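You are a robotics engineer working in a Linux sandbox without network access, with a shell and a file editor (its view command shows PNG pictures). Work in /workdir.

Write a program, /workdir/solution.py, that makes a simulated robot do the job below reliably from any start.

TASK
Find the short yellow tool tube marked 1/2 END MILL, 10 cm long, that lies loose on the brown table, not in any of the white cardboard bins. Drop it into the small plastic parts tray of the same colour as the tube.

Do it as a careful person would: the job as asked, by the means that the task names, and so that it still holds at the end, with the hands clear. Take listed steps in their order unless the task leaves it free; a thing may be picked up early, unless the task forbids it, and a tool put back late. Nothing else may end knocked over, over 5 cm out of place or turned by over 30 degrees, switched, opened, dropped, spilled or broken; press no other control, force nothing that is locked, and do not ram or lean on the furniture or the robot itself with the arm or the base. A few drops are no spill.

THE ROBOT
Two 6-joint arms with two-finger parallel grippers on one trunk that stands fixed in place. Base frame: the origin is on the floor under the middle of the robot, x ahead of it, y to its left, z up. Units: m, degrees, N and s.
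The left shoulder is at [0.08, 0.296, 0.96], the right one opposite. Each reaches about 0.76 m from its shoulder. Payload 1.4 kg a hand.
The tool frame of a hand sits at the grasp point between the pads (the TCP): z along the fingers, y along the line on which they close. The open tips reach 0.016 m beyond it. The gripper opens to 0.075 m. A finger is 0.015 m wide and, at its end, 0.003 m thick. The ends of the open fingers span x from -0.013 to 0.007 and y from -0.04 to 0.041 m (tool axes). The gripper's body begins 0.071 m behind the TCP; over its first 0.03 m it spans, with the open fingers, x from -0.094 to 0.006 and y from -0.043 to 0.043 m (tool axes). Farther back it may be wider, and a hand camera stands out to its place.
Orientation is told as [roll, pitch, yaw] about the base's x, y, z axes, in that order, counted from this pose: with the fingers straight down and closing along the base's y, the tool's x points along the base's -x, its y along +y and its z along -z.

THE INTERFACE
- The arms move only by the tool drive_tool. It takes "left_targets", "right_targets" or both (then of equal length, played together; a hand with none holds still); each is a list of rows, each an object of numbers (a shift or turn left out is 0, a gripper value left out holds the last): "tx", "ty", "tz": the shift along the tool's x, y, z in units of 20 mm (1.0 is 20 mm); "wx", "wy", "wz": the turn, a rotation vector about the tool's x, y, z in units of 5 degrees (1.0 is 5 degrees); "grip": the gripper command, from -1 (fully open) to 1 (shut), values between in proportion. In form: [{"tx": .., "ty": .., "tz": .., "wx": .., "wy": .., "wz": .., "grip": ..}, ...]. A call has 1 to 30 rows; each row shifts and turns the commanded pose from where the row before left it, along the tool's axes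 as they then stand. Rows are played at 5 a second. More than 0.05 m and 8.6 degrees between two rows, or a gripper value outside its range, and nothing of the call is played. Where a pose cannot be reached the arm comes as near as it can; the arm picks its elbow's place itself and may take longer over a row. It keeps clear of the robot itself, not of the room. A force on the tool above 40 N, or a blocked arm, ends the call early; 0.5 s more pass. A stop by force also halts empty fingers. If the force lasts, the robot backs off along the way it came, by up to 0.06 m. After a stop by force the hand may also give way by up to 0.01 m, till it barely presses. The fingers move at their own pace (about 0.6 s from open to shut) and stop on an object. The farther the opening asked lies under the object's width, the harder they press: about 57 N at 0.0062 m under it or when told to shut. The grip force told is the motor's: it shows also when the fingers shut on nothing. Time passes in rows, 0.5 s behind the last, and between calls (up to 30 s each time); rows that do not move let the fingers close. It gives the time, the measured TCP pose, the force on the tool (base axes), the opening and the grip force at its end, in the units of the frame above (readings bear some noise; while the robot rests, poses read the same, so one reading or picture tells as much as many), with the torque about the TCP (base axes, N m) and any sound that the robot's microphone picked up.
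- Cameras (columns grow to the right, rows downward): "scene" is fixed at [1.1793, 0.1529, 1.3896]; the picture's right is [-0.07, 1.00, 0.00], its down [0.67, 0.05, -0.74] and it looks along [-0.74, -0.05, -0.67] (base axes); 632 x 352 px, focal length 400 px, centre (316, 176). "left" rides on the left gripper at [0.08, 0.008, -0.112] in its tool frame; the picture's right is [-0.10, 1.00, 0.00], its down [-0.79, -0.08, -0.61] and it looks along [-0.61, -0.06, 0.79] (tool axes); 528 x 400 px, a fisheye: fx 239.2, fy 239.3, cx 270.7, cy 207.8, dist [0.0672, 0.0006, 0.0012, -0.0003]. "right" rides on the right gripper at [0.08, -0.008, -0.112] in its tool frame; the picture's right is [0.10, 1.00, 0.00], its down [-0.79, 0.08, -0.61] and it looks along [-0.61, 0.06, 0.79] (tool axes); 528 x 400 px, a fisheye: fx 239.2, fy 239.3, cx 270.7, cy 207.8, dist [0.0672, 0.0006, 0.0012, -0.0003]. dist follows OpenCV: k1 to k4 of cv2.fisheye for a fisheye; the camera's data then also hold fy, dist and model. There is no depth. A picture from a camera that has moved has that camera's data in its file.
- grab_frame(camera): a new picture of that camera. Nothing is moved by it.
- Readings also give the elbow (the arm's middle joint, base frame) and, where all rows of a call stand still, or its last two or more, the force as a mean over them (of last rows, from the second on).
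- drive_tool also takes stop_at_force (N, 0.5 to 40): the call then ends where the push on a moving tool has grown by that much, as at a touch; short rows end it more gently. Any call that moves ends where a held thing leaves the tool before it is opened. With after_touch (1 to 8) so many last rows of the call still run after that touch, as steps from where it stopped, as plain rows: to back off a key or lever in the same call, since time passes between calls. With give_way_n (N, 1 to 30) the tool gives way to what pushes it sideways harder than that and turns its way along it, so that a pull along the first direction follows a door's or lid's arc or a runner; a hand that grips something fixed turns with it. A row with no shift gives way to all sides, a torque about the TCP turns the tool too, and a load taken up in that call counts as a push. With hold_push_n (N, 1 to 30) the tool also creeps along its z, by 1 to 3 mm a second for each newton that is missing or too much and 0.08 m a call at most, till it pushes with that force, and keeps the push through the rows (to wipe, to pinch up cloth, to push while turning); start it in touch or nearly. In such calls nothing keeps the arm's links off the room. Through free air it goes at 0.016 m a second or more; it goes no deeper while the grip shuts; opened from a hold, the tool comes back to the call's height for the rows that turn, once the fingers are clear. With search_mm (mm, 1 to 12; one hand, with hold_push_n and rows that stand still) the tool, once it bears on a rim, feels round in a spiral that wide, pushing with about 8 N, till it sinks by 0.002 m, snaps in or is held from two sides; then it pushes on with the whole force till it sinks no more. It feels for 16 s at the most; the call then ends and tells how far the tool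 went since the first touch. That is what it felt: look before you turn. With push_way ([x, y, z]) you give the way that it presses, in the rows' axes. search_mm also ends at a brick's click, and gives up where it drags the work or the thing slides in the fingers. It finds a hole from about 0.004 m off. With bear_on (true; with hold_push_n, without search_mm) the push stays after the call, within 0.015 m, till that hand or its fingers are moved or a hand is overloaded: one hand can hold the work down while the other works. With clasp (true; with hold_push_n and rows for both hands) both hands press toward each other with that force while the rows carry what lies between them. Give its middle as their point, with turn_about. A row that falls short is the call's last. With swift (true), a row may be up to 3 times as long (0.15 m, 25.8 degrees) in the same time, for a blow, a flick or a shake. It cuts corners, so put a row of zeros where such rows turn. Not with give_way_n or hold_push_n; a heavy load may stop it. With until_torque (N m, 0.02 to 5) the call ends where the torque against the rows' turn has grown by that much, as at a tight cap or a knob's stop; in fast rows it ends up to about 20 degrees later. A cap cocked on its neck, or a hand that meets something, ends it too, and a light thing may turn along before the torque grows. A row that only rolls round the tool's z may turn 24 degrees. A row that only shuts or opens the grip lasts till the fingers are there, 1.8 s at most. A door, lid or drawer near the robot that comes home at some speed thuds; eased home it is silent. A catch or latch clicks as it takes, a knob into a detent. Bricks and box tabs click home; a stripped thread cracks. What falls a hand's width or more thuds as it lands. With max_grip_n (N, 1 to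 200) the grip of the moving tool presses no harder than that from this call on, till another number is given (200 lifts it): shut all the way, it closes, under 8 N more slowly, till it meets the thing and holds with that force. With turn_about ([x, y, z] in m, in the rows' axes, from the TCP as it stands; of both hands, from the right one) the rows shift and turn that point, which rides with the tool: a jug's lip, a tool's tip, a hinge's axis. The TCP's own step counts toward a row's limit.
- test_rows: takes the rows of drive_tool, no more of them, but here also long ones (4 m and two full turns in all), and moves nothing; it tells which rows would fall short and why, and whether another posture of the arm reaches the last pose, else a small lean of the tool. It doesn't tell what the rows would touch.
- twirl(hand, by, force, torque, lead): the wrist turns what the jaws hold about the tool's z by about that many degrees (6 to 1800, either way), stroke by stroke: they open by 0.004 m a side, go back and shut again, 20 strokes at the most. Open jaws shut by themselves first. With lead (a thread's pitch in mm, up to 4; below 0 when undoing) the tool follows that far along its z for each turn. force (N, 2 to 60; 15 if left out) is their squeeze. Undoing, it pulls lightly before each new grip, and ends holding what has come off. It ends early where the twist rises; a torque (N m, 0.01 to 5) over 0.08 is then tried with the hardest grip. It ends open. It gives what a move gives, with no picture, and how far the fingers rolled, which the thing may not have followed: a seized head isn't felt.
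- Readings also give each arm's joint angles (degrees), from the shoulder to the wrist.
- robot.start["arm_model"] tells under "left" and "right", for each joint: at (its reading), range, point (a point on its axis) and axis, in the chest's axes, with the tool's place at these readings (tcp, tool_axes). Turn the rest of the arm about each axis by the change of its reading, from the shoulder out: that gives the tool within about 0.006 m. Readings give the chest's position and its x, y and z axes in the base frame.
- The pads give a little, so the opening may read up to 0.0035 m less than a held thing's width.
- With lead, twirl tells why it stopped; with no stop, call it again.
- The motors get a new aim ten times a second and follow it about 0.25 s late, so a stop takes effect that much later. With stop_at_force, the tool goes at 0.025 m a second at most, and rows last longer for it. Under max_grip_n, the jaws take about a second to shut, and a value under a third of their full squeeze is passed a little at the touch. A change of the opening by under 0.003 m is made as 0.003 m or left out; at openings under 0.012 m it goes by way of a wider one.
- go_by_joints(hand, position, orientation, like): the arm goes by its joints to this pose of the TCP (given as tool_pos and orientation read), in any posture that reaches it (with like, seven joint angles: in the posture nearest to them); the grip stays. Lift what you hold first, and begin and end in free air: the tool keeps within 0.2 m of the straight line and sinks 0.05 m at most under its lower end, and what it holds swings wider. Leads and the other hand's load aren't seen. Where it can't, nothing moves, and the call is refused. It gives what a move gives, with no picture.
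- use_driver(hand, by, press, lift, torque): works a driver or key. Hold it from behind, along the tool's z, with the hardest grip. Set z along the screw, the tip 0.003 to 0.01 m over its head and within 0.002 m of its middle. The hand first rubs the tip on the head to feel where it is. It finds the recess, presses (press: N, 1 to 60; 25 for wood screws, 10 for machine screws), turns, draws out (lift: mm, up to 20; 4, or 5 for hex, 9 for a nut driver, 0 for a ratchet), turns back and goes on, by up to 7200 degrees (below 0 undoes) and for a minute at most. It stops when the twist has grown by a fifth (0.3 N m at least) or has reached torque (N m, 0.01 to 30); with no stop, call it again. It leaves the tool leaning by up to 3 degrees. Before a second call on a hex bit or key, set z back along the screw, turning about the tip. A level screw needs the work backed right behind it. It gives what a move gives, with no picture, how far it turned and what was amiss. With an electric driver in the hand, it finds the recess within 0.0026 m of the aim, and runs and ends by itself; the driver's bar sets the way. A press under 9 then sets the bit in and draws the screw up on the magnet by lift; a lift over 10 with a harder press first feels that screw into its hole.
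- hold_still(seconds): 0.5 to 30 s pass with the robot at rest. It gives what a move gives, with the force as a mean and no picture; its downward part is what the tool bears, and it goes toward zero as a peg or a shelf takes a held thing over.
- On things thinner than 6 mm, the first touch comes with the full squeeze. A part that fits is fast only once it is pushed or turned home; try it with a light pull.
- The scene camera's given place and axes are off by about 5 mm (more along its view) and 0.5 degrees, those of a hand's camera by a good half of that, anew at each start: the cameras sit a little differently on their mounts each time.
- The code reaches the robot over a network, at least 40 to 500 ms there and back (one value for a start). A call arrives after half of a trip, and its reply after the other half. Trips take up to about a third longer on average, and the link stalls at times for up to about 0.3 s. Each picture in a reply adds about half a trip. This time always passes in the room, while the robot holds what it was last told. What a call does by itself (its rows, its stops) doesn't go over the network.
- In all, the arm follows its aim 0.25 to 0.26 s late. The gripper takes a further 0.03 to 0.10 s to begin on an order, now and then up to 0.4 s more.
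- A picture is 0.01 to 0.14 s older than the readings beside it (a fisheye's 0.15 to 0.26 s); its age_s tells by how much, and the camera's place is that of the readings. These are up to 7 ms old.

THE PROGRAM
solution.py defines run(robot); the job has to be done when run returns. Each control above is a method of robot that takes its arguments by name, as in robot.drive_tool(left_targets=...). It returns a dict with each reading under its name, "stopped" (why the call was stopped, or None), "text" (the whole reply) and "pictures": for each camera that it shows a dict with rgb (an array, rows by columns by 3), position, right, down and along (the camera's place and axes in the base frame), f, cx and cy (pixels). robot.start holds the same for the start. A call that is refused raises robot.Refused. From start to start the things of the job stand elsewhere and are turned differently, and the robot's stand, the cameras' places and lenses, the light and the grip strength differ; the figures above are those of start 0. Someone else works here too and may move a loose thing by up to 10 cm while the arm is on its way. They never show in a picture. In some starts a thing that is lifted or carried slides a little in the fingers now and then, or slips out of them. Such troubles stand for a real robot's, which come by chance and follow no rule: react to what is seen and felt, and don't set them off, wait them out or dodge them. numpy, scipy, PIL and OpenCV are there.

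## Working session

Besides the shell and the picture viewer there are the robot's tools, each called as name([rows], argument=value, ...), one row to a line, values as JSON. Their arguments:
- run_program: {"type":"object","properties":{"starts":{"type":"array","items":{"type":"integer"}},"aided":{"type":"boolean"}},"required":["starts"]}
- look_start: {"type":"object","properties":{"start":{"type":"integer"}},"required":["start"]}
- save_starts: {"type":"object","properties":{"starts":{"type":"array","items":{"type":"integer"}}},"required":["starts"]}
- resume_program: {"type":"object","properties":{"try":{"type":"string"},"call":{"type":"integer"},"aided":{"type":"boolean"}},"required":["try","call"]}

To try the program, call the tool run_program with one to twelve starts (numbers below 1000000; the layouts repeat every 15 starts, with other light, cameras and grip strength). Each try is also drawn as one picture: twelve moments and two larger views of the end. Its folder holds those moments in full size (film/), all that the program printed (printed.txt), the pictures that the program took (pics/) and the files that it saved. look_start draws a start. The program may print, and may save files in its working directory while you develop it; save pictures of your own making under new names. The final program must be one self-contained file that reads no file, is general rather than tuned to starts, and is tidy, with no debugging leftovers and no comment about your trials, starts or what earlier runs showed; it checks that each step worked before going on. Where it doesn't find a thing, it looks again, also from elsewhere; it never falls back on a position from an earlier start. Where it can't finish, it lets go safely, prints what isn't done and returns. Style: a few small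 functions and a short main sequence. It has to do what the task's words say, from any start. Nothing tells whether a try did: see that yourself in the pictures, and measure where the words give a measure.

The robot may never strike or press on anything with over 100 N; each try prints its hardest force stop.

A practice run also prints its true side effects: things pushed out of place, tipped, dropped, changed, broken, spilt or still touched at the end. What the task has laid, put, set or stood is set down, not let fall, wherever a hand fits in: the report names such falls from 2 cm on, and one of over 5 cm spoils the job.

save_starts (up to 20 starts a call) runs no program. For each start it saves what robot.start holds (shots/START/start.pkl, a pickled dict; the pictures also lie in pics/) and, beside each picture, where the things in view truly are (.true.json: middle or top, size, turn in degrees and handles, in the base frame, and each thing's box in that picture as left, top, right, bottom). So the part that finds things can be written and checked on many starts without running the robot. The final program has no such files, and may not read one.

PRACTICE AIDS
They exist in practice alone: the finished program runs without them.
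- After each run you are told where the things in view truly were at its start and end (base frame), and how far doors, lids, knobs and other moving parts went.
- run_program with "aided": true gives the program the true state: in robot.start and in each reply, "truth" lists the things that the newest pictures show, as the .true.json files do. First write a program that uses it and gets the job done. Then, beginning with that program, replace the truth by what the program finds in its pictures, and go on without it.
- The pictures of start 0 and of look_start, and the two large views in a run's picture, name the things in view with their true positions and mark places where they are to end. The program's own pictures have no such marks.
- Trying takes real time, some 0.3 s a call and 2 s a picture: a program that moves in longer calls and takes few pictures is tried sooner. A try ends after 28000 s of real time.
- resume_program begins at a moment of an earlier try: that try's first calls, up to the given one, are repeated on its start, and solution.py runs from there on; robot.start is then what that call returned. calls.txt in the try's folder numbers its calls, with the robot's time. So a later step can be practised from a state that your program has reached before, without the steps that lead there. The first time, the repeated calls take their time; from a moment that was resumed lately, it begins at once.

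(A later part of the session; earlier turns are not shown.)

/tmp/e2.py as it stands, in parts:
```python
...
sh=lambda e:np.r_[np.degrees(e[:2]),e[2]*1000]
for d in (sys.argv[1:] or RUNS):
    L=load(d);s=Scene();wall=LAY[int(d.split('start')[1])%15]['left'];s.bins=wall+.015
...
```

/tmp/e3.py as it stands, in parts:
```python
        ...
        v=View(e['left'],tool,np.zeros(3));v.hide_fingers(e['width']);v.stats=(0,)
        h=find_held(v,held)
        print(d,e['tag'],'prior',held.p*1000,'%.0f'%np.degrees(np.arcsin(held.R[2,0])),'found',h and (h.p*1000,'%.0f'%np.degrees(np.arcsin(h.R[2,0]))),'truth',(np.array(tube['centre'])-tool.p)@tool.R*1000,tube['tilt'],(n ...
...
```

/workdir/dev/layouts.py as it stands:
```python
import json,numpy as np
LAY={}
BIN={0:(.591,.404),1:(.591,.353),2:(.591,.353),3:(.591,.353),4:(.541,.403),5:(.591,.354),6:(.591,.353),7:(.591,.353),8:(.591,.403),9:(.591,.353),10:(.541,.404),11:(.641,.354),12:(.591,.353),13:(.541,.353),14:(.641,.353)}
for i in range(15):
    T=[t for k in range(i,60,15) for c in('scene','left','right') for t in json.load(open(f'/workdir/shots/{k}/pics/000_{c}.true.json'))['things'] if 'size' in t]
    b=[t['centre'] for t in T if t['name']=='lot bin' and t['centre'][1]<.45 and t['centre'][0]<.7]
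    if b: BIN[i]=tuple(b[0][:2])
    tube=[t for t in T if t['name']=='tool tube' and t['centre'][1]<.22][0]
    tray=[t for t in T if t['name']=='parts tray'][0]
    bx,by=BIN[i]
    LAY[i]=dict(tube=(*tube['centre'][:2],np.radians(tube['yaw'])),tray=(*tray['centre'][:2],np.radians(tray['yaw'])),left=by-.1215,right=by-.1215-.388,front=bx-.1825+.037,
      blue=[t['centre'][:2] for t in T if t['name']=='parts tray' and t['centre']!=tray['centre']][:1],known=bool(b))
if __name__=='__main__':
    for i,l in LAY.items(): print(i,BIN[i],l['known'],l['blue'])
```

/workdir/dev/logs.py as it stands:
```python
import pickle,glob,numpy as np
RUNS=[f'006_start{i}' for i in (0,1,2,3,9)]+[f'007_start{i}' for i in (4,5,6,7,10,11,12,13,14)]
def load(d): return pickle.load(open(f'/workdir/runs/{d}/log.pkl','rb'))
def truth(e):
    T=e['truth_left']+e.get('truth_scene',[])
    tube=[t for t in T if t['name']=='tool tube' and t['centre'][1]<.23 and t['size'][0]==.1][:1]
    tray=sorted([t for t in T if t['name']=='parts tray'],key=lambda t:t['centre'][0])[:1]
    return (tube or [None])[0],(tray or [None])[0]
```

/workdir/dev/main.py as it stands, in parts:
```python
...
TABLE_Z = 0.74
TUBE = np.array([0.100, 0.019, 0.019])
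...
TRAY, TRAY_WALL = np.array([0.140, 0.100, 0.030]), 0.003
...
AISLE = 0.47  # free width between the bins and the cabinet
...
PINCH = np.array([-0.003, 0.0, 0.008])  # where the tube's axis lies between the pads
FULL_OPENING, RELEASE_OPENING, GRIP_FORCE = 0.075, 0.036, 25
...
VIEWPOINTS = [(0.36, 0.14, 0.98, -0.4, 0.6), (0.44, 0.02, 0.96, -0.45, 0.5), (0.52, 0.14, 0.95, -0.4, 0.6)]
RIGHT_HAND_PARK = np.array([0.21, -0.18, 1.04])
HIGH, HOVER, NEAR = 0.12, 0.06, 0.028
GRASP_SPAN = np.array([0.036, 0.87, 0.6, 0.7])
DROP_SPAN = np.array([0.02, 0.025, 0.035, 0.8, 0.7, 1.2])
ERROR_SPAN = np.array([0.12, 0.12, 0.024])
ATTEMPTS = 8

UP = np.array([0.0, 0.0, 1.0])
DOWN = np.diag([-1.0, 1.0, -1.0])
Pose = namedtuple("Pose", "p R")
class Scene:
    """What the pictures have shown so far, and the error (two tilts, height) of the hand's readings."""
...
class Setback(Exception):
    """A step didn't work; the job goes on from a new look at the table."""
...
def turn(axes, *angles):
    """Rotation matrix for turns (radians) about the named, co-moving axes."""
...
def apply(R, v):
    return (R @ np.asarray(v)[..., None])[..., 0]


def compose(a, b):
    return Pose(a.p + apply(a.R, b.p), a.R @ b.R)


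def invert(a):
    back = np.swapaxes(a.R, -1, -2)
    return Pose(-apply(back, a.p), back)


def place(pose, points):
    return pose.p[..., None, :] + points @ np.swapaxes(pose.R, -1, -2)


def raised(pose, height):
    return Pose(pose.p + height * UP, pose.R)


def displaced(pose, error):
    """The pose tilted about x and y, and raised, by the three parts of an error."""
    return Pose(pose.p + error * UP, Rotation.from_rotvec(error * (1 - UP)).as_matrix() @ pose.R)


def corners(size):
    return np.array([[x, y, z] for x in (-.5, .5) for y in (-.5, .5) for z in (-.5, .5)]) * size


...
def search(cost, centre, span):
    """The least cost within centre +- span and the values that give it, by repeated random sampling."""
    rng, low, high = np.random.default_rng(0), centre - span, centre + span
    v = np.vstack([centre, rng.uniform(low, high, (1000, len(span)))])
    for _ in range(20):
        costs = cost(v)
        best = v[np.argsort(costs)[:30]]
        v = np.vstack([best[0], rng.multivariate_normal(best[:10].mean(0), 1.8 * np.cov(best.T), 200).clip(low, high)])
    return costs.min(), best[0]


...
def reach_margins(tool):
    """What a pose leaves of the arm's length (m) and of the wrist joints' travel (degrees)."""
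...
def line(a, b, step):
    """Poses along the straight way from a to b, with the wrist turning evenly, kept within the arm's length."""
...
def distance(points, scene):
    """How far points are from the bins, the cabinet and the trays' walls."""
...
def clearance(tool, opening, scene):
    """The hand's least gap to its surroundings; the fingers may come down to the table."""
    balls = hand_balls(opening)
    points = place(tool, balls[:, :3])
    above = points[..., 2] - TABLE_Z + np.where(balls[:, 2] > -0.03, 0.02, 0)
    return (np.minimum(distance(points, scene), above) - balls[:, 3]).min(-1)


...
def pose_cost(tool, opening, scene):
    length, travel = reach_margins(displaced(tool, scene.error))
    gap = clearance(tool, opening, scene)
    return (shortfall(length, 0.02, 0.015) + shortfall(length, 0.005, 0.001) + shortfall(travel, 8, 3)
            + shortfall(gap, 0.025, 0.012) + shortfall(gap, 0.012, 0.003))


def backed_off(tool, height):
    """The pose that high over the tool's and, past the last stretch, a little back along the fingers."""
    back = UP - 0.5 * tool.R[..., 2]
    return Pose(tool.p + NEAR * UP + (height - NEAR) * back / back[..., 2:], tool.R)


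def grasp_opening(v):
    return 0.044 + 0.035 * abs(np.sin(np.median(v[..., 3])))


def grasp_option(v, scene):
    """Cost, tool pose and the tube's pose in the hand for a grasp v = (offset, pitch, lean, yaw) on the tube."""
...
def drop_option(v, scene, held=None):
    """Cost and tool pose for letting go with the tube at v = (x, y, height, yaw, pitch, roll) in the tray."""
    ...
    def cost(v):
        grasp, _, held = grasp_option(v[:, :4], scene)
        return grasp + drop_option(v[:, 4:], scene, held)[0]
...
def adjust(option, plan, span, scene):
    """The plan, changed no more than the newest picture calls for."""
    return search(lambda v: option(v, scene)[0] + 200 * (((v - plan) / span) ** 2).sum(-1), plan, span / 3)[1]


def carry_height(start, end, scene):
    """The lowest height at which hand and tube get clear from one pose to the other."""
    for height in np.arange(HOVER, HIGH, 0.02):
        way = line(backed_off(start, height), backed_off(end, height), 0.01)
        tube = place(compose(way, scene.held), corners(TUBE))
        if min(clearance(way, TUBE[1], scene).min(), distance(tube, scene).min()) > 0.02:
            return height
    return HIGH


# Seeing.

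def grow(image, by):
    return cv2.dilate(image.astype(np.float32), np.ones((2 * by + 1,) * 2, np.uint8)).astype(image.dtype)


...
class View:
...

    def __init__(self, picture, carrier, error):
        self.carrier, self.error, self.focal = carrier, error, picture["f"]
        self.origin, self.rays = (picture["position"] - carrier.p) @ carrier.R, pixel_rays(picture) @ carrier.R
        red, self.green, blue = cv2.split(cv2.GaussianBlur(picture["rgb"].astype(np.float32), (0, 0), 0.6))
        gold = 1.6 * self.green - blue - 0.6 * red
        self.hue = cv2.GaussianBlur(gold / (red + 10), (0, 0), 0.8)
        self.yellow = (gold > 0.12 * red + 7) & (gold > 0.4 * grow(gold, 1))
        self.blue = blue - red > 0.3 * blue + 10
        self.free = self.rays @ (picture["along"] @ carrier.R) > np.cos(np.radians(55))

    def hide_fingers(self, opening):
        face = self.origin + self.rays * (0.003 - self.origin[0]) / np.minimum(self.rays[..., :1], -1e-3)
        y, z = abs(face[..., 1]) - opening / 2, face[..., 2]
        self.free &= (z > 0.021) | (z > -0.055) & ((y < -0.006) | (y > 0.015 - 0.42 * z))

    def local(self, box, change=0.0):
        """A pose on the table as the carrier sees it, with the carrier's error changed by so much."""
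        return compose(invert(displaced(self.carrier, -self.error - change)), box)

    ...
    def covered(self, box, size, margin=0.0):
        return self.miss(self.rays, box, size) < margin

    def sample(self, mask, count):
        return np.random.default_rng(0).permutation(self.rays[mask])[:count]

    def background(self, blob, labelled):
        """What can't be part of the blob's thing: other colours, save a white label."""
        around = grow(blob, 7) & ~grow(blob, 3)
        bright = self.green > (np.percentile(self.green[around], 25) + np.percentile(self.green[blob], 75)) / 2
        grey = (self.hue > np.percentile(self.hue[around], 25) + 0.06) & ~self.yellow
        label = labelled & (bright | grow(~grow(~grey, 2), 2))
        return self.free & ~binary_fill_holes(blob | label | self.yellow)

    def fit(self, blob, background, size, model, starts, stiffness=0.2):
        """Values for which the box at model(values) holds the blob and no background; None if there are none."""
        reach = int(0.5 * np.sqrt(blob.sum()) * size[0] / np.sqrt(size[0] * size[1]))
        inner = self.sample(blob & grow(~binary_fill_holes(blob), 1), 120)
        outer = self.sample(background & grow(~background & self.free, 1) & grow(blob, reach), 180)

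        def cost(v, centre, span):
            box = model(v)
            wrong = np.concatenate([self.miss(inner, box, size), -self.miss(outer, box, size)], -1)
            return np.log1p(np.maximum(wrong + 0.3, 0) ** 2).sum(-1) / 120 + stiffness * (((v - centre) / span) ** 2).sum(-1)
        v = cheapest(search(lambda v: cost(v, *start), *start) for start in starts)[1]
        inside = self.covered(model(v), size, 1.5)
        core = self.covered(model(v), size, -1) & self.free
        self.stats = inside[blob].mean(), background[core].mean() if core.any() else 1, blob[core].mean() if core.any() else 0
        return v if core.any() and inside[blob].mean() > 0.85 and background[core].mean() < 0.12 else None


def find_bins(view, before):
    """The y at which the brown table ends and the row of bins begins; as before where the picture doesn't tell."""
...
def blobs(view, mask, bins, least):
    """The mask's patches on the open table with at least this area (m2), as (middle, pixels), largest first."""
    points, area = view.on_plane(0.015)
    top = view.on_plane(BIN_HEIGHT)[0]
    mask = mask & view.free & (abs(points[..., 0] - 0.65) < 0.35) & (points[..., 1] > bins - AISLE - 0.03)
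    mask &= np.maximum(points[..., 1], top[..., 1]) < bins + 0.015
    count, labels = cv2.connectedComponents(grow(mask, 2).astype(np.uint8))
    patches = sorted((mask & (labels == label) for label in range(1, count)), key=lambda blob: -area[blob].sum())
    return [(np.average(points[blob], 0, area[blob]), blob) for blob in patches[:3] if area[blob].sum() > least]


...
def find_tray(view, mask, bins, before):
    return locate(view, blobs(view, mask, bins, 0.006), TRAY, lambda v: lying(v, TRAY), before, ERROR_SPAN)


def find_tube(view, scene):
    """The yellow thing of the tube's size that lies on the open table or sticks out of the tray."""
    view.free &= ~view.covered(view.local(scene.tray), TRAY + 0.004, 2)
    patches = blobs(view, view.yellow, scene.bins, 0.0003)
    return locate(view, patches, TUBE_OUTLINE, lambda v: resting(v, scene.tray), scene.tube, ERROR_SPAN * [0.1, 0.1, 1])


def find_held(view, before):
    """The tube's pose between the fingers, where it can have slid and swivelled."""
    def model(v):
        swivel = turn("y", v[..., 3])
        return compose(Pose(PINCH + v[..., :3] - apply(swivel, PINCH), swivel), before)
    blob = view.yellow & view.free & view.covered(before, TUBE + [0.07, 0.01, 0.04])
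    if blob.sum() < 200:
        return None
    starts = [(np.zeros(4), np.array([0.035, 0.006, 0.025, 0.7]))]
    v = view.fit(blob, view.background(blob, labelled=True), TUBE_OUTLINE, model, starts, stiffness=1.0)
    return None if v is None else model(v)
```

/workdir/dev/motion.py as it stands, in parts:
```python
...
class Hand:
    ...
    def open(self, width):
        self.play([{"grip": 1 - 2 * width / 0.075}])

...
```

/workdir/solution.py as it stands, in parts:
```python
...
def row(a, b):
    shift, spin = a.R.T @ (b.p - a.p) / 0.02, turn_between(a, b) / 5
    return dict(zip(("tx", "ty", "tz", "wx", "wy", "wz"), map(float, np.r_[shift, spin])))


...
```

View /tmp/m0.png

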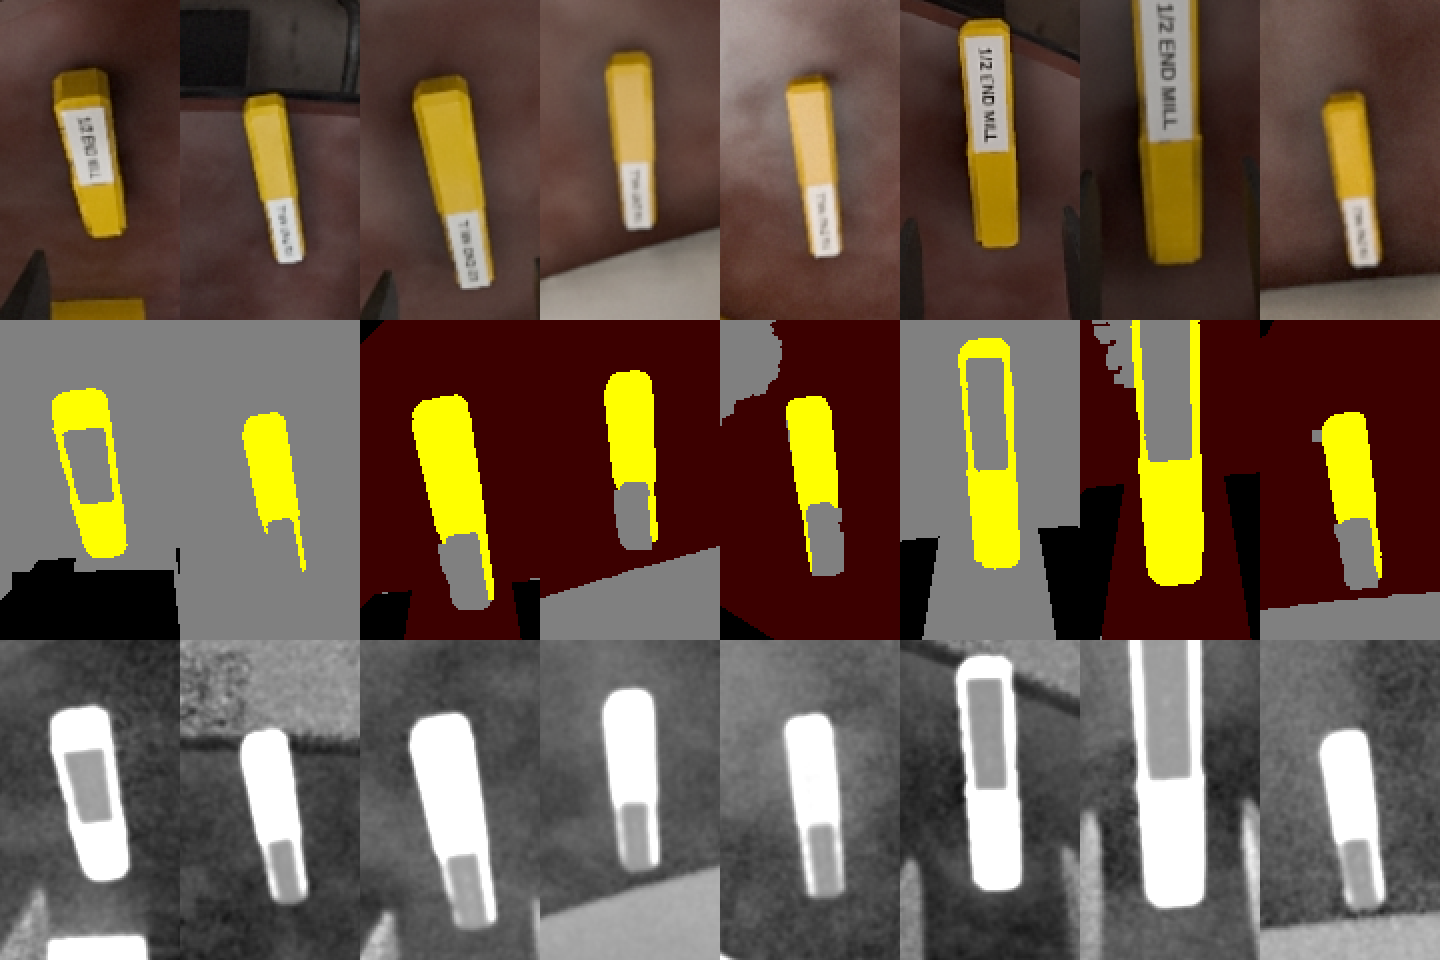

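```bash
cd /workdir && python - <<'E'
s=open('dev/main.py').read()
s=s.replace("return self.free & ~binary_fill_holes(blob | label | self.yellow)","return self.free & grow(~grow(binary_fill_holes(blob) | label | self.yellow, 1), 1)")
a=s.index("        reach = int(0.5");b=s.index("        def cost(v, centre, span):")
s=s[:a]+"""        near = background & grow(blob, int(1.5 * np.sqrt(blob.sum())))
        inner = self.sample(blob & grow(~binary_fill_holes(blob), 1), 120)
        outer = np.vstack([self.sample(near & grow(~background & self.free, 1), 180), self.sample(near & grow(~background, 12), 120)])

"""+s[b:]
s=s.replace("rng, low, high = np.random.default_rng(0),","rng, low, high = np.random.default_rng(SEED[0]),").replace("ATTEMPTS = 8","ATTEMPTS = 8\nSEED = [0]")
open('dev/main.py','w').write(s)
E
sed -i 's/^for d in (sys.argv\[1:\] or RUNS):/import os;SEED[0]=int(os.environ.get("S",0))\nfor d in (sys.argv[1:] or RUNS):/' /tmp/e2.py
for S in 0 1; do S=$S python /tmp/e2.py | sed -e 's/gt \[[^]]*\]//' | awk '{print $1,$2,$0}' | sed -e 's/^\([0-9]* [a-z]*\).*tube/\1/' | paste - - - ; echo; done
```

```text
0 high [ 4.3 -8.2  0.9] [98  0 58]	0 hover [ 2.1 -6.8  0.1] [100   2  60]	0 near [ 5.2 -9.1  0.4] [100   0  66]
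1 high [ 3.2 -4.7  4. ] [100   3  54]	1 hover [ 5.8 -2.2  4.3] [100   2  58]	1 near [ 8.1 -2.3  4.4] [100   0  58]
2 high [ 7.8 -5.   0.1] [99  0 59]	2 hover [ 8.6 -5.5 -0.1] [100   0  62]	2 near [10.1 -7.3  0.1] [100   0  70]
3 high [ 2.7 -7.7  0.5] [99  0 55]	3 hover [ -2.7 -13.1   0.4] [99  0 57]	3 near [ -1.9 -13.3   0.3] [99  0 56]
9 high [-9.5 -3.8 -2.2] [100   3  65]	9 hover [-3.8 -7.4 -2.7] [100   0  68]	9 near [-1.8 -4.5 -2.6] [100   0  74]
4 high [ 0.2 -3.6 -2.5] [100   0  58]	4 hover [-1.5 -4.8 -2.4] [100   0  58]	4 near [-1.1 -4.8 -2. ] [99  0 56]
5 high [-17.2  -1.4  -3. ] [100   5  65]	5 hover [-10.5   0.6  -3. ] [100   0  73]	5 near [-6.9  2.1 -3.1] [100   0  78]
6 high [-5.3  4.1  0.5] [100   4  61]	6 hover [ 1.8 -1.5  0.7] [98  0 71]	6 near [2.2 1.  0.6] [100   2  76]
7 high [ 3.7 -7.  -4.2] [99  0 51]	7 hover [ 0.8 -9.6 -4.5] [100   0  54]	7 near [ -1.4 -10.4  -4.4] [100   3  53]
10 high [ 3.5  0.8 -2.4] [99  0 55]	10 hover [ 2.1  0.8 -2.3] [100   2  59]	10 near [ 7.4  2.9 -2.2] [99  0 62]
11 high [-11.2  -9.1   0.1] [100   0  61]	11 hover [ 2.8 -4.1 -0.7] [100   1  92]	11 near [14.4 -8.8 -0.8] [100   1  97]
12 high [ 1.1 -1.6 -2.7] [99  0 73]	12 hover [-2.4 -6.2 -3.7] [100   0  83]	12 near [-0.5 -9.3 -3.9] [100   0  86]
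13 high [-0.6 -4.4  2.7] [100   3  63]	13 hover [ 0.1 -1.9  2.9] [100   4  70]	13 near [ 0.5 -0.5  2.5] [100   2  74]
14 high [2.2 3.2 1.7] [100   0  72]	14 hover [-1.3  0.2  1.3] [100   4  74]	14 near [1.1 1.1 0.9] [100   1  80]

0 high [ 4.3 -8.2  0.9] [98  0 58]	0 hover [ 2.1 -6.9  0.1] [100   2  60]	0 near [ 5.3 -9.1  0.4] [100   0  66]
1 high [ 3.3 -4.7  4. ] [100   3  54]	1 hover [ 5.8 -2.2  4.3] [100   2  57]	1 near [ 8.1 -2.3  4.4] [100   0  58]
2 high [ 7.8 -5.   0.1] [99  0 59]	2 hover [ 8.6 -5.5 -0.1] [100   0  62]	2 near [10.  -7.2  0.1] [100   0  70]
3 high [ 2.7 -7.7  0.5] [99  0 55]	3 hover [ -2.7 -13.1   0.4] [99  0 57]	3 near [ -1.8 -13.3   0.3] [99  0 56]
9 high [-9.5 -3.8 -2.2] [100   3  65]	9 hover [-3.8 -7.4 -2.7] [100   0  68]	9 near [-1.8 -4.5 -2.6] [100   0  74]
4 high [ 0.2 -3.6 -2.5] [100   0  58]	4 hover [-1.5 -4.8 -2.4] [100   0  58]	4 near [-1.2 -4.8 -2. ] [99  0 56]
5 high [-17.2  -1.4  -3. ] [100   5  65]	5 hover [-10.5   0.6  -3. ] [100   0  73]	5 near [-6.9  2.1 -3.1] [100   0  78]
6 high [-5.3  4.   0.5] [100   4  61]	6 hover [ 1.8 -1.5  0.7] [98  0 71]	6 near [2.2 1.  0.6] [100   2  76]
7 high [ 3.7 -7.  -4.3] [99  0 51]	7 hover [ 0.8 -9.6 -4.5] [100   0  54]	7 near [ -1.4 -10.4  -4.4] [100   3  53]
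10 high [ 3.5  0.7 -2.4] [99  0 55]	10 hover [ 2.1  0.8 -2.3] [100   2  59]	10 near [ 7.4  2.9 -2.2] [99  0 62]
11 high [-11.2  -9.1   0.1] [100   0  61]	11 hover [ 2.8 -4.1 -0.7] [100   1  92]	11 near [14.4 -8.8 -0.7] [100   1  97]
12 high [ 1.1 -1.6 -2.7] [99  0 73]	12 hover [-2.3 -6.2 -3.7] [100   0  83]	12 near [-0.5 -9.3 -3.9] [100   0  86]
13 high [-0.5 -4.4  2.7] [100   3  63]	13 hover [ 0.1 -1.9  2.9] [100   4  70]	13 near [ 0.6 -0.4  2.5] [100   2  74]
14 high [2.2 3.2 1.7] [100   0  72]	14 hover [-1.2  0.2  1.3] [100   4  74]	14 near [1.1 1.1 0.9] [100   1  80]
```

```bash
cd /workdir && python - <<'E'
s=open('dev/main.py').read()
a=s.index("        bright = self.green >");b=s.index("        return self.free & grow(~grow(binary_fill")
s=s[:a]+"""        table_green, table_hue = (np.percentile(image[around], 25) for image in (self.green, self.hue))
        bright = self.green > (table_green + np.percentile(self.green[blob], 75)) / 2
        shaded = (self.hue > table_hue + 0.06) & (self.green > 1.3 * table_green) & ~self.yellow
        label = labelled & (bright | grow(~grow(~shaded, 2), 2))
"""+s[b:]
open('dev/main.py','w').write(s)
E
sed -i "s/    h=find_held(v,held)/    v.free\&=~v.covered(v.local(lying(np.array([*truth(e)[1]['centre'][:2],np.radians(truth(e)[1]['yaw'])]),TRAY)),TRAY+.02);h=find_held(v,held)/" /tmp/e3.py
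python /tmp/e2.py | sed -e 's/gt \[[^]]*\]//' | awk '{print $1,$2,$0}' | sed -e 's/^\([0-9]* [a-z]*\).*tube/\1/' | paste - - - ; python /tmp/e3.py
```

```text
0 high [ 5.2 -8.5  1. ] [98  0 57]	0 hover [ 2.8 -7.1 -0. ] [100   2  60]	0 near [ 6.  -9.5  0.5] [100   0  66]
1 high [ 3.9 -4.6  3.7] [99  2 54]	1 hover [ 7.5 -1.9  3.8] [99  1 58]	1 near [ 8.  -2.1  4.3] [100   1  57]
2 high [ 8.3 -5.1  0.2] [99  0 59]	2 hover [ 9.1 -5.7 -0. ] [99  0 62]	2 near [ 9.7 -7.1  0. ] [100   0  70]
3 high [ 2.6 -7.7  0.5] [99  0 56]	3 hover [ -2.7 -13.2   0.2] [99  0 56]	3 near [ -1.6 -13.3   0.7] [99  0 56]
9 high [-9.4 -3.3 -2.2] [99  3 65]	9 hover [-3.9 -6.6 -2.4] [100   0  69]	9 near [-1.9 -3.5 -2.4] [100   0  74]
4 high [ 3.1 -2.6 -2.3] [100   0  57]	4 hover [-0.4 -4.1 -1.9] [99  0 57]	4 near [-1.1 -4.8 -1.9] [99  0 56]
5 high [-17.3  -1.6  -3. ] [100   5  65]	5 hover [-10.3   0.8  -3.3] [100   1  74]	5 near [-6.9  2.5 -3. ] [100   0  78]
6 high [-10.1   9.3   0.2] [100   8  60]	6 hover [ 1.9 -1.3  0.6] [98  0 71]	6 near [1.9 1.3 0.5] [100   3  76]
7 high [ 3.6 -7.3 -4.3] [99  0 51]	7 hover [ 0.5 -9.6 -4.2] [99  0 54]	7 near [ -1.2 -10.2  -4.2] [100   3  53]
10 high [ 3.6  0.8 -2.4] [99  0 55]	10 hover [ 1.7  0.8 -2.3] [100   2  59]	10 near [ 7.2  2.8 -2.2] [100   0  62]
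11 high [ 6.9 -5.8  0.8] [100   0  69]	11 hover [ 9.7 -5.2 -0.3] [100   0  94]	11 near [ 17.9 -10.1  -1.1] [100   0  98]
12 high [ 1.1 -1.6 -2.7] [99  0 73]	12 hover [ 5.7 -6.4 -3.5] [100   0  86]	12 near [ 8.6 -7.7 -3.7] [100   0  93]
13 high [ 0.6 -2.4  3. ] [100   0  66]	13 hover [-0.2 -1.8  2.9] [100   4  70]	13 near [0.9 0.5 2.9] [100   1  76]
14 high [2.2 3.1 1.9] [100   0  72]	14 hover [2.  4.8 2. ] [99  0 78]	14 near [1.4 1.4 0.9] [100   1  81]
006_start0 lifted prior [-15.2  -0.   16.8] 36 found (array([-22.5,  -2.5,  15.6]), '31') truth [-10.9   1.6  25.1] 1 [99  1 98]
006_start1 lifted prior [ 8.3 -0.   1.9] 28 found (array([ 4.8, -2.9,  8.7]), '29') truth [14.8  2.   4.4] 15 [100   0  59]
006_start2 lifted prior [-1.2 -0.   6. ] 48 found (array([ 0.8, -1.7,  5.9]), '50') truth [4.8 2.4 8.9] 9 [100   5  87]
006_start3 lifted prior [ 2.7 -0.   5.2] 26 found (array([-6.1, -2.1, -1.2]), '4') truth [ 7.4  5.8 15.6] 2 [100   0  56]
006_start9 lifted prior [-10.   -0.   10.7] 21 found (array([-6.8, -1. ,  7. ]), '23') truth [-9.4 -3.5 11.6] 2 [100   0  75]
007_start4 lifted prior [-5.5 -0.   8.5] 10 found (array([-1.2,  0.4,  9.6]), '7') truth [-2.5  5.6 10.1] 1 [99  0 46]
007_start5 lifted prior [-9.7 -0.  11.6] 28 found (array([-8.1,  3.4,  9.8]), '29') truth [-9.3 -3.1 12.3] 4 [100   0  86]
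007_start6 lifted prior [-0.8 -0.   7.3] 18 found (array([1.8, 2. , 5. ]), '24') truth [ 0.5 -1.5  6.2] 4 [100   2  88]
007_start7 lifted prior [-5.5 -0.   8. ] 1 found (array([ 6.3, -1.4, 18.2]), '2') truth [-2.4 -2.1 24.8] 2 [99  0 43]
007_start10 lifted prior [-1.7 -0.   7. ] 37 found (array([-3.8, -1. , 11.2]), '37') truth [ 2.   1.9 10.4] 3 [100   1  76]
007_start13 lifted prior [-8.5 -0.   9.4] 14 found (array([-5.3,  1.4,  7.7]), '17') truth [-6.4  0.6 10.4] 2 [100   1  83]
007_start14 lifted prior [-4.7 -0.   9. ] 30 found (array([-4.9,  1. ,  8. ]), '31') truth [-2.4  1.6 14. ] 0 [100   0  86]
```

```bash
cd /workdir && python - <<'E'
s=open('dev/main.py').read()
s=s.replace("default_rng(SEED[0])","default_rng(0)").replace("\nSEED = [0]","")
a=s.index("def carry_height(");b=s.index("# Seeing.")
s=s[:a]+'''def at_least(tool, height):
    """The pose, raised if its fingertips are less than this high over the table."""
    return raised(tool, max(TABLE_Z + 0.017 + height - tool.p[2], 0))


def carry_height(start, end, scene):
    """The lowest height at which the hand and the tube in it get clear from one pose to the other."""
    for height in np.arange(HOVER, HIGH, 0.02):
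        way = line(at_least(start, height), backed_off(end, height), 0.01)
        tube = place(compose(way, scene.held), corners(TUBE))
        if min(clearance(way, TUBE[1], scene).min(), distance(tube, scene).min()) > 0.02:
            return height
    return HIGH


def view_into_tray(scene):
    """A pose from which the hand camera looks steeply into the tray."""
    def pose(v):
        R = turn("zy", v[..., 0], -v[..., 1]) @ DOWN
        return Pose(scene.tray.p - apply(R, [0.08, 0, -0.112] + v[..., 2:] * [-0.25, 0, 0.97]), R)

    def cost(v):
        return (v[:, 1] / 0.3) ** 2 + ((v[:, 2] - 0.24) / 0.05) ** 2 + pose_cost(pose(v), FULL_OPENING, scene)
    return pose(search(cost, np.array([-0.5, 0.4, 0.32]), np.array([1.0, 0.4, 0.08]))[1])


'''+s[b:]
s+='''

def floor_is_covered(view, tray):
    """Whether something shows against the smooth floor of the tray."""
    size = np.r_[TRAY[:2] - 0.024, 0.001]
    floor, mouth = (view.covered(view.local(raised(tray, side * TRAY[2] / 2)), size) for side in (-1, 1))
    light = np.log(cv2.GaussianBlur(view.green, (0, 0), 1.0) + 10)
    slope = np.hypot(*np.gradient(light))[floor & mouth & view.free]
    view.texture = np.percentile(slope, [50, 90, 97, 99]) if len(slope) else None
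    return len(slope) > 500 and np.percentile(slope, 97) > 0.02


def look(hand, scene, camera="left"):
    """Bring the scene up to date from a new picture; gives the names of the things that it showed."""
    picture = hand.robot.grab_frame(camera=camera)["pictures"][camera]
    if camera == "scene":
        view = View(picture, Pose(np.array(picture["position"]), np.eye(3)), np.zeros(3), firmness=8)
    else:
        view = View(picture, hand.read, scene.error)
        view.hide_fingers(hand.width)
    found = {}
    if scene.held:
        found["held"] = find_held(view, scene)
        view.free &= ~view.covered(found["held"] or scene.held, TUBE + [0.03, 0.008, 0.016])
    found["tray"] = find_tray(view, view.yellow, scene.bins, scene.tray)
    scene.tray = found["tray"] or scene.tray
    scene.bins = find_bins(view, scene.bins)
    found["blue_tray"] = find_tray(view, view.blue, scene.bins, scene.blue_tray)
    if scene.tray and scene.bins and not scene.held:
        found["content"] = found["tray"] and floor_is_covered(view, scene.tray)
        found["tube"] = find_tube(view, scene)
    if camera != "scene":
        scene.error = view.error
    found = {name: thing for name, thing in found.items() if thing}
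    vars(scene).update(found)
    return found


# Moving.

def read_pose(reading, side):
    R = Rotation.from_euler("xyz", reading[side + "_orientation"], degrees=True).as_matrix()
    return Pose(np.array(reading[side + "_tool_pos"]), R @ DOWN)


def rows_along(start, way):
    poses = [start] + [Pose(p, R) for p, R in zip(*way)]
    steps = [compose(invert(a), b) for a, b in zip(poses, poses[1:])]
    values = [np.r_[step.p / 0.02, Rotation.from_matrix(step.R).as_rotvec(degrees=True) / 5] for step in steps]
    return [dict(zip(("tx", "ty", "tz", "wx", "wy", "wz"), row.tolist())) for row in values]


class Hand:
    """The left hand. Targets are true poses; `aim` is the commanded pose, which the soft joints trail."""

    def __init__(self, robot, scene):
        self.robot, self.scene = robot, scene
        self.aim = self.read = read_pose(robot.start, "left")
        self.width = robot.start["left_grip_width"]

    @property
    def pose(self):
        return displaced(self.read, -self.scene.error)

    @property
    def holds_tube(self):
        return self.scene.held is not None and abs(self.width - TUBE[1]) < 0.006

    def play(self, rows, **options):
        reading = self.robot.drive_tool(left_targets=rows, **options)
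        self.read, self.width = read_pose(reading, "left"), reading["left_grip_width"]
        if reading["stopped"] or "out of reach" in reading["text"]:
            self.aim = self.read
        if reading["stopped"]:
            raise Setback(f"the arm stopped: {reading['stopped']}")

    def drive(self, aim, step):
        while aim is not None:
            way = line(self.aim, aim, step)
            rows = rows_along(self.aim, way)[:29]
            self.aim = Pose(way.p[len(rows) - 1], way.R[len(rows) - 1])
            self.play(rows + [{}])
            aim = aim if len(rows) < len(way.p) else None

    def move(self, target, step=0.02):
        self.drive(displaced(target, self.scene.error), step)

    def settle(self, target, tries=3):
        """Shift the aim by what the tool lacks, till it is there; gives how far off it still is."""
        target = displaced(target, self.scene.error)
        for _ in range(tries):
            self.drive(Pose(self.aim.p + target.p - self.read.p, target.R @ self.read.R.T @ self.aim.R), 0.008)
            if np.linalg.norm(target.p - self.read.p) < 0.004:
                break
        return np.linalg.norm(target.p - self.read.p)

    def rise(self, height):
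        if at_least(self.pose, height).p[2] > self.pose.p[2] + 0.005:
            self.move(at_least(self.pose, height + 0.008), 0.012)

    def open(self, width):
        self.scene.held = None
        self.play([{"grip": 1 - 2 * width / FULL_OPENING}, {}])

    def close(self):
        self.play([{"grip": 1.0}, {}, {}], max_grip_n=GRIP_FORCE)


def park_right_hand(robot):
    start = read_pose(robot.start, "right")
    way = Pose(np.linspace(start.p, RIGHT_HAND_PARK, 7)[1:], [start.R] * 6)
    robot.drive_tool(right_targets=rows_along(start, way))


# The job.

def viewpoint(x, y, z, heading, tilt):
    return Pose(np.array([x, y, z]), turn("zy", heading, -tilt) @ DOWN)


def tube_is_in_tray(hand, scene):
    """Look round till the tube shows: True if it is in the tray, False if it still lies outside."""
    for place_to_look in VIEWPOINTS:
        hand.move(viewpoint(*place_to_look), 0.03)
        if "tube" in look(hand, scene) or "tube" in look(hand, scene, "scene"):
            return False
        if scene.tray and scene.bins:
            hand.move(view_into_tray(scene))
            found = look(hand, scene)
            hand.rise(HIGH)
            if "tube" in found or "content" in found:
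                return "tube" not in found
    raise Setback("the tube or the yellow tray is nowhere to be seen")


def close_in(hand, scene, name, make_plan, option, span):
    """Come down over the named thing in steps, looking each time; start over if it has been moved."""
    for _ in range(4):
        plan = make_plan(scene)
        target = option(plan, scene)[1]
        height = carry_height(hand.pose, target, scene) if scene.held else HIGH
        hand.rise(height)
        if not scene.held:
            hand.open(grasp_opening(plan))
        hand.move(backed_off(target, height))
        for lower in [h for h in (HOVER, NEAR) if h < height] + [None]:
            before = getattr(scene, name)
            if name not in look(hand, scene):
                raise Setback(f"the {name} is out of sight")
            if np.linalg.norm(place(getattr(scene, name), corners(TUBE)) - place(before, corners(TUBE)), axis=1).max() > 0.03:
                break
            plan = adjust(option, plan, span, scene)
            if lower is None:
                return plan
            hand.settle(backed_off(option(plan, scene)[1], lower), tries=2)
    raise Setback(f"the {name} keeps shifting")


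def pick(hand, scene):
    _, grasp, held = grasp_option(close_in(hand, scene, "tube", plan_grasp, grasp_option, GRASP_SPAN), scene)
    hand.settle(raised(grasp, NEAR))
    if hand.settle(grasp, tries=2) > 0.015:
        raise Setback("the fingers didn't get down to the tube")
    hand.close()
    scene.held = held
    if not hand.holds_tube:
        raise Setback("the fingers missed the tube")
    hand.rise(HOVER)
    look(hand, scene)
    return grasp


def deliver(hand, scene):
    release = drop_option(close_in(hand, scene, "tray", plan_drop, drop_option, DROP_SPAN), scene)[1]
    hand.settle(raised(release, NEAR))
    if hand.settle(release, tries=2) > 0.02:
        raise Setback("the tube didn't get down into the tray")
    hand.open(RELEASE_OPENING)


def withdraw(hand, scene, spot):
    """Set the tube back on its spot if it is still held, and lift the empty hand clear."""
    try:
        if hand.holds_tube and spot:
            hand.rise(HOVER)
            hand.move(backed_off(spot, carry_height(hand.pose, spot, scene)))
            hand.settle(raised(spot, 0.004), tries=1)
    finally:
        hand.open(max(hand.width, RELEASE_OPENING))
        hand.rise(HIGH)


def run(robot):
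    scene = Scene()
    hand = Hand(robot, scene)
    park_right_hand(robot)
    for _ in range(ATTEMPTS):
        spot = None
        try:
            if tube_is_in_tray(hand, scene):
                print("Done: the tube lies in the yellow tray.")
                return
            spot = pick(hand, scene)
            deliver(hand, scene)
        except (Setback, robot.Refused) as setback:
            print(f"Setback: {setback}")
        withdraw(hand, scene, spot)
    print("Not done: the tube is not in the yellow tray.")
'''
s=s.replace("""def find_held(view, before):
    \"\"\"The tube's pose between the fingers, where it can have slid and swivelled.\"\"\"
    def model(v):
        swivel = turn("y", v[..., 3])
        return compose(Pose(PINCH + v[..., :3] - apply(swivel, PINCH), swivel), before)
    blob = view.yellow & view.free & view.covered(before, TUBE + [0.07, 0.01, 0.04])
    if blob.sum() < 200:
        return None
""","""def find_held(view, scene):
    \"\"\"The tube's pose between the fingers, where it can have slid and swivelled; None with the tray behind it.\"\"\"
    def model(v):
        swivel = turn("y", v[..., 3])
        return compose(Pose(PINCH + v[..., :3] - apply(swivel, PINCH), swivel), scene.held)
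    blob = view.yellow & view.free & view.covered(scene.held, TUBE + [0.07, 0.01, 0.04])
    if blob.sum() < 200 or (blob & view.covered(view.local(scene.tray), TRAY + 0.04)).any():
        return None
""")
s=s.replace("def __init__(self, picture, carrier, error):\n        self.carrier, self.error, self.focal = carrier, error, picture[\"f\"]","def __init__(self, picture, carrier, error, firmness=1):\n        self.carrier, self.error, self.error_span = carrier, error, ERROR_SPAN / firmness\n        self.focal = picture[\"f\"]")
s=s.replace("before, ERROR_SPAN)","before, view.error_span)").replace("scene.tube, ERROR_SPAN * [","scene.tube, view.error_span * [")
s=s.replace("""    mask = mask & view.free & (abs(points[..., 0] - 0.65) < 0.35) & (points[..., 1] > bins - AISLE - 0.03)
    mask &= np.maximum(points[..., 1], top[..., 1]) < bins + 0.015
""","""    mask = mask & view.free & (abs(points[..., 0] - 0.65) < 0.35) & (abs(points[..., 1]) < 0.35)
    if bins:
        mask &= np.maximum(points[..., 1], top[..., 1]) < bins + 0.015
""")
open('dev/main.py','w').write(s)
E
cat > dev/wrap.py <<'E'


# ---------------- development wrapper ----------------
import pickle, copy, traceback, time
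LOG = []
_run, _look, _View, _play = run, look, View, Hand.play
LAST = {}
class View(_View):
    def __init__(self, picture, *a, **k):
        super().__init__(picture, *a, **k); LAST['view'] = self
class Proxy:
    def __init__(self, robot): self.r = robot; self.start = robot.start; self.Refused = robot.Refused
    def grab_frame(self, **k):
        r = self.r.grab_frame(**k); LAST['frame'] = r; return r
    def drive_tool(self, **k):
        r = self.r.drive_tool(**k); LAST['drive'] = r
        LOG.append(dict(kind='drive', n=len(k.get('left_targets', [])), reading={a: b for a, b in r.items() if a != 'pictures'}))
        if r['stopped'] or 'out of reach' in r['text']: print('CUT', r['stopped'], [l[:150] for l in r['text'].split('\n') if 'reach' in l])
        return r
def look(hand, scene, camera="left"):
    before = copy.copy(scene)
    found = _look(hand, scene, camera)
    import sys
    LOG.append(dict(kind='look', by=sys._getframe(1).f_code.co_name, camera=camera, picture=LAST['frame']['pictures'][camera], truth=LAST['frame'].get('truth'),
                    read=tuple(hand.read), aim=tuple(hand.aim), width=hand.width, found=list(found), texture=getattr(LAST['view'], 'texture', None),
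                    before={k: tuple(v) if isinstance(v, Pose) else v for k, v in vars(before).items()},
                    after={k: tuple(v) if isinstance(v, Pose) else v for k, v in vars(scene).items()}))
    return found
def run(robot):
    try:
        _run(Proxy(robot))
    except Exception:
        traceback.print_exc(); print(traceback.format_exc())
    pickle.dump(LOG, open('log.pkl', 'wb'))
    print('clock', LAST['drive']['clock'], 'looks', sum(e['kind'] == 'look' for e in LOG))
E
cat dev/main.py dev/wrap.py > solution.py && python - <<'E'
import sys;sys.path.insert(0,'/workdir/dev')
from main import *
for v in VIEWPOINTS: print(reach_margins(viewpoint(*v)))
E
```

```text
(np.float64(0.18746918199221513), np.float64(50.29154561484633))
(np.float64(0.07359477562918315), np.float64(40.02364268402787))
(np.float64(0.09099309116118581), np.float64(51.42011194290136))
```

run_program(starts=[15,16], aided=true)

```text
start 15: the program ran to its end; ended at 56 s after 32 calls; force stops 0; side effects: none; picture: runs/008_start15/film.png
truly, at the start (base frame, m): tool tube middle [0.513, 0.188, 0.749], turned -18.0 degrees; parts tray middle [0.762, 0.06, 0.755], turned 150.0 degrees; tool tube middle [0.533, 0.427, 0.753], turned -177.0 degrees; drill bit middle [0.596, 0.362, 0.748], turned -176.0 degrees; tool tube middle [0.62, 0.32, 0.756], turned 3.0 degrees; lot bin middle [0.591, 0.403, 0.838], turned -90.0 degrees; drill bit middle [0.62, 0.463, 0.747], turned -176.0 degrees; tool tube middle [0.527, 0.565, 0.759], turned -4.0 degrees; tool tube middle [0.623, 0.496, 0.756], turned 0.0 degrees; tool tube middle [0.531, 0.613, 0.753], turned 7.0 degrees
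truly, at the end (base frame, m): tool tube middle [0.787, 0.076, 0.752], turned -38.0 degrees; parts tray middle [0.763, 0.06, 0.755], turned 149.0 degrees; tool tube middle [0.62, 0.32, 0.756], turned 3.0 degrees; flange nut middle [0.89, 0.09, 0.751], turned -50.0 degrees; flange nut middle [0.89, 0.13, 0.751], turned -70.0 degrees; flange nut middle [0.89, 0.17, 0.751], turned -90.0 degrees; parts tray middle [0.91, 0.13, 0.755], turned -90.0 degrees; drill bit middle [0.596, 0.362, 0.748], turned -176.0 degrees; flange nut middle [0.93, 0.09, 0.751], turned 10.0 degrees; flange nut middle [0.93, 0.13, 0.751], turned -10.0 degrees; flange nut middle [0.93, 0.17, 0.751], turned -30.0 degrees; lot bin middle [0.591, 0.403, 0.838], turned -90.0 degrees; small carton middle [0.887, 0.348, 0.76], turned 38.0 degrees; tool tube middle [0.533, 0.427, 0.753], turned -177.0 degrees; drill bit middle [0.62, 0.463, 0.747], turned -176.0 degrees; tool tube middle [0.623, 0.496, 0.756], turned 0.0 degrees
truly, parts that move: horizontal mill emergency stop slides from 0 (shut) to 8 (open) mm: 0 at the start, 0 to 0 on the way, 0 at the end
CUT None ['right hand out of reach, approached as far as the arm can: row 6 (row 6: joint 4 at its end (1 is at the shoulder); short by 0.014 m and 0.0 degrees)']
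Done: the tube lies in the yellow tray.
clock 55.3 looks 10

start 16: the program ran to its end; ended at 73 s after 44 calls; force stops 0; side effects: none; picture: runs/008_start16/film.png
truly, at the start (base frame, m): tool tube middle [0.628, 0.175, 0.749], turned -12.0 degrees; parts tray middle [0.574, -0.045, 0.755], turned -116.0 degrees; tool tube middle [0.527, 0.515, 0.759], turned -4.0 degrees; end mill middle [0.503, 0.594, 0.75], turned -1.0 degrees; tool tube middle [0.504, 0.633, 0.756], turned -168.0 degrees; tool tube middle [0.531, 0.563, 0.753], turned 7.0 degrees; tool tube middle [0.533, 0.377, 0.753], turned -177.0 degrees; tool tube middle [0.522, 0.687, 0.759], turned 8.0 degrees; tool tube middle [0.623, 0.446, 0.756], turned 0.0 degrees; lot bin middle [0.595, 0.602, 0.838], turned -90.0 degrees; lot bin middle [0.591, 0.353, 0.838], turned -90.0 degrees; drill bit middle [0.62, 0.413, 0.747], turned -176.0 degrees; drill bit middle [0.596, 0.312, 0.748], turned -176.0 degrees
truly, at the end (base frame, m): tool tube middle [0.582, -0.054, 0.752], turned 69.0 degrees; parts tray middle [0.574, -0.045, 0.755], turned -116.0 degrees; tool tube middle [0.62, 0.27, 0.756], turned 3.0 degrees; flange nut middle [0.846, -0.01, 0.751], turned -50.0 degrees; flange nut middle [0.846, 0.03, 0.751], turned -70.0 degrees; flange nut middle [0.846, 0.07, 0.751], turned -90.0 degrees; drill bit middle [0.596, 0.312, 0.748], turned -176.0 degrees; parts tray middle [0.866, 0.03, 0.755], turned -90.0 degrees; flange nut middle [0.886, -0.01, 0.751], turned 10.0 degrees; flange nut middle [0.886, 0.03, 0.751], turned -10.0 degrees; flange nut middle [0.886, 0.07, 0.751], turned -30.0 degrees; lot bin middle [0.591, 0.353, 0.838], turned -90.0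 degrees; tool tube middle [0.533, 0.377, 0.753], turned -177.0 degrees
CUT None ['right hand out of reach, approached as far as the arm can: row 6 (row 6: joint 4 at its end (1 is at the shoulder); short by 0.012 m and 0.0 degrees)']
Done: the tube lies in the yellow tray.
clock 72.8 looks 13
```

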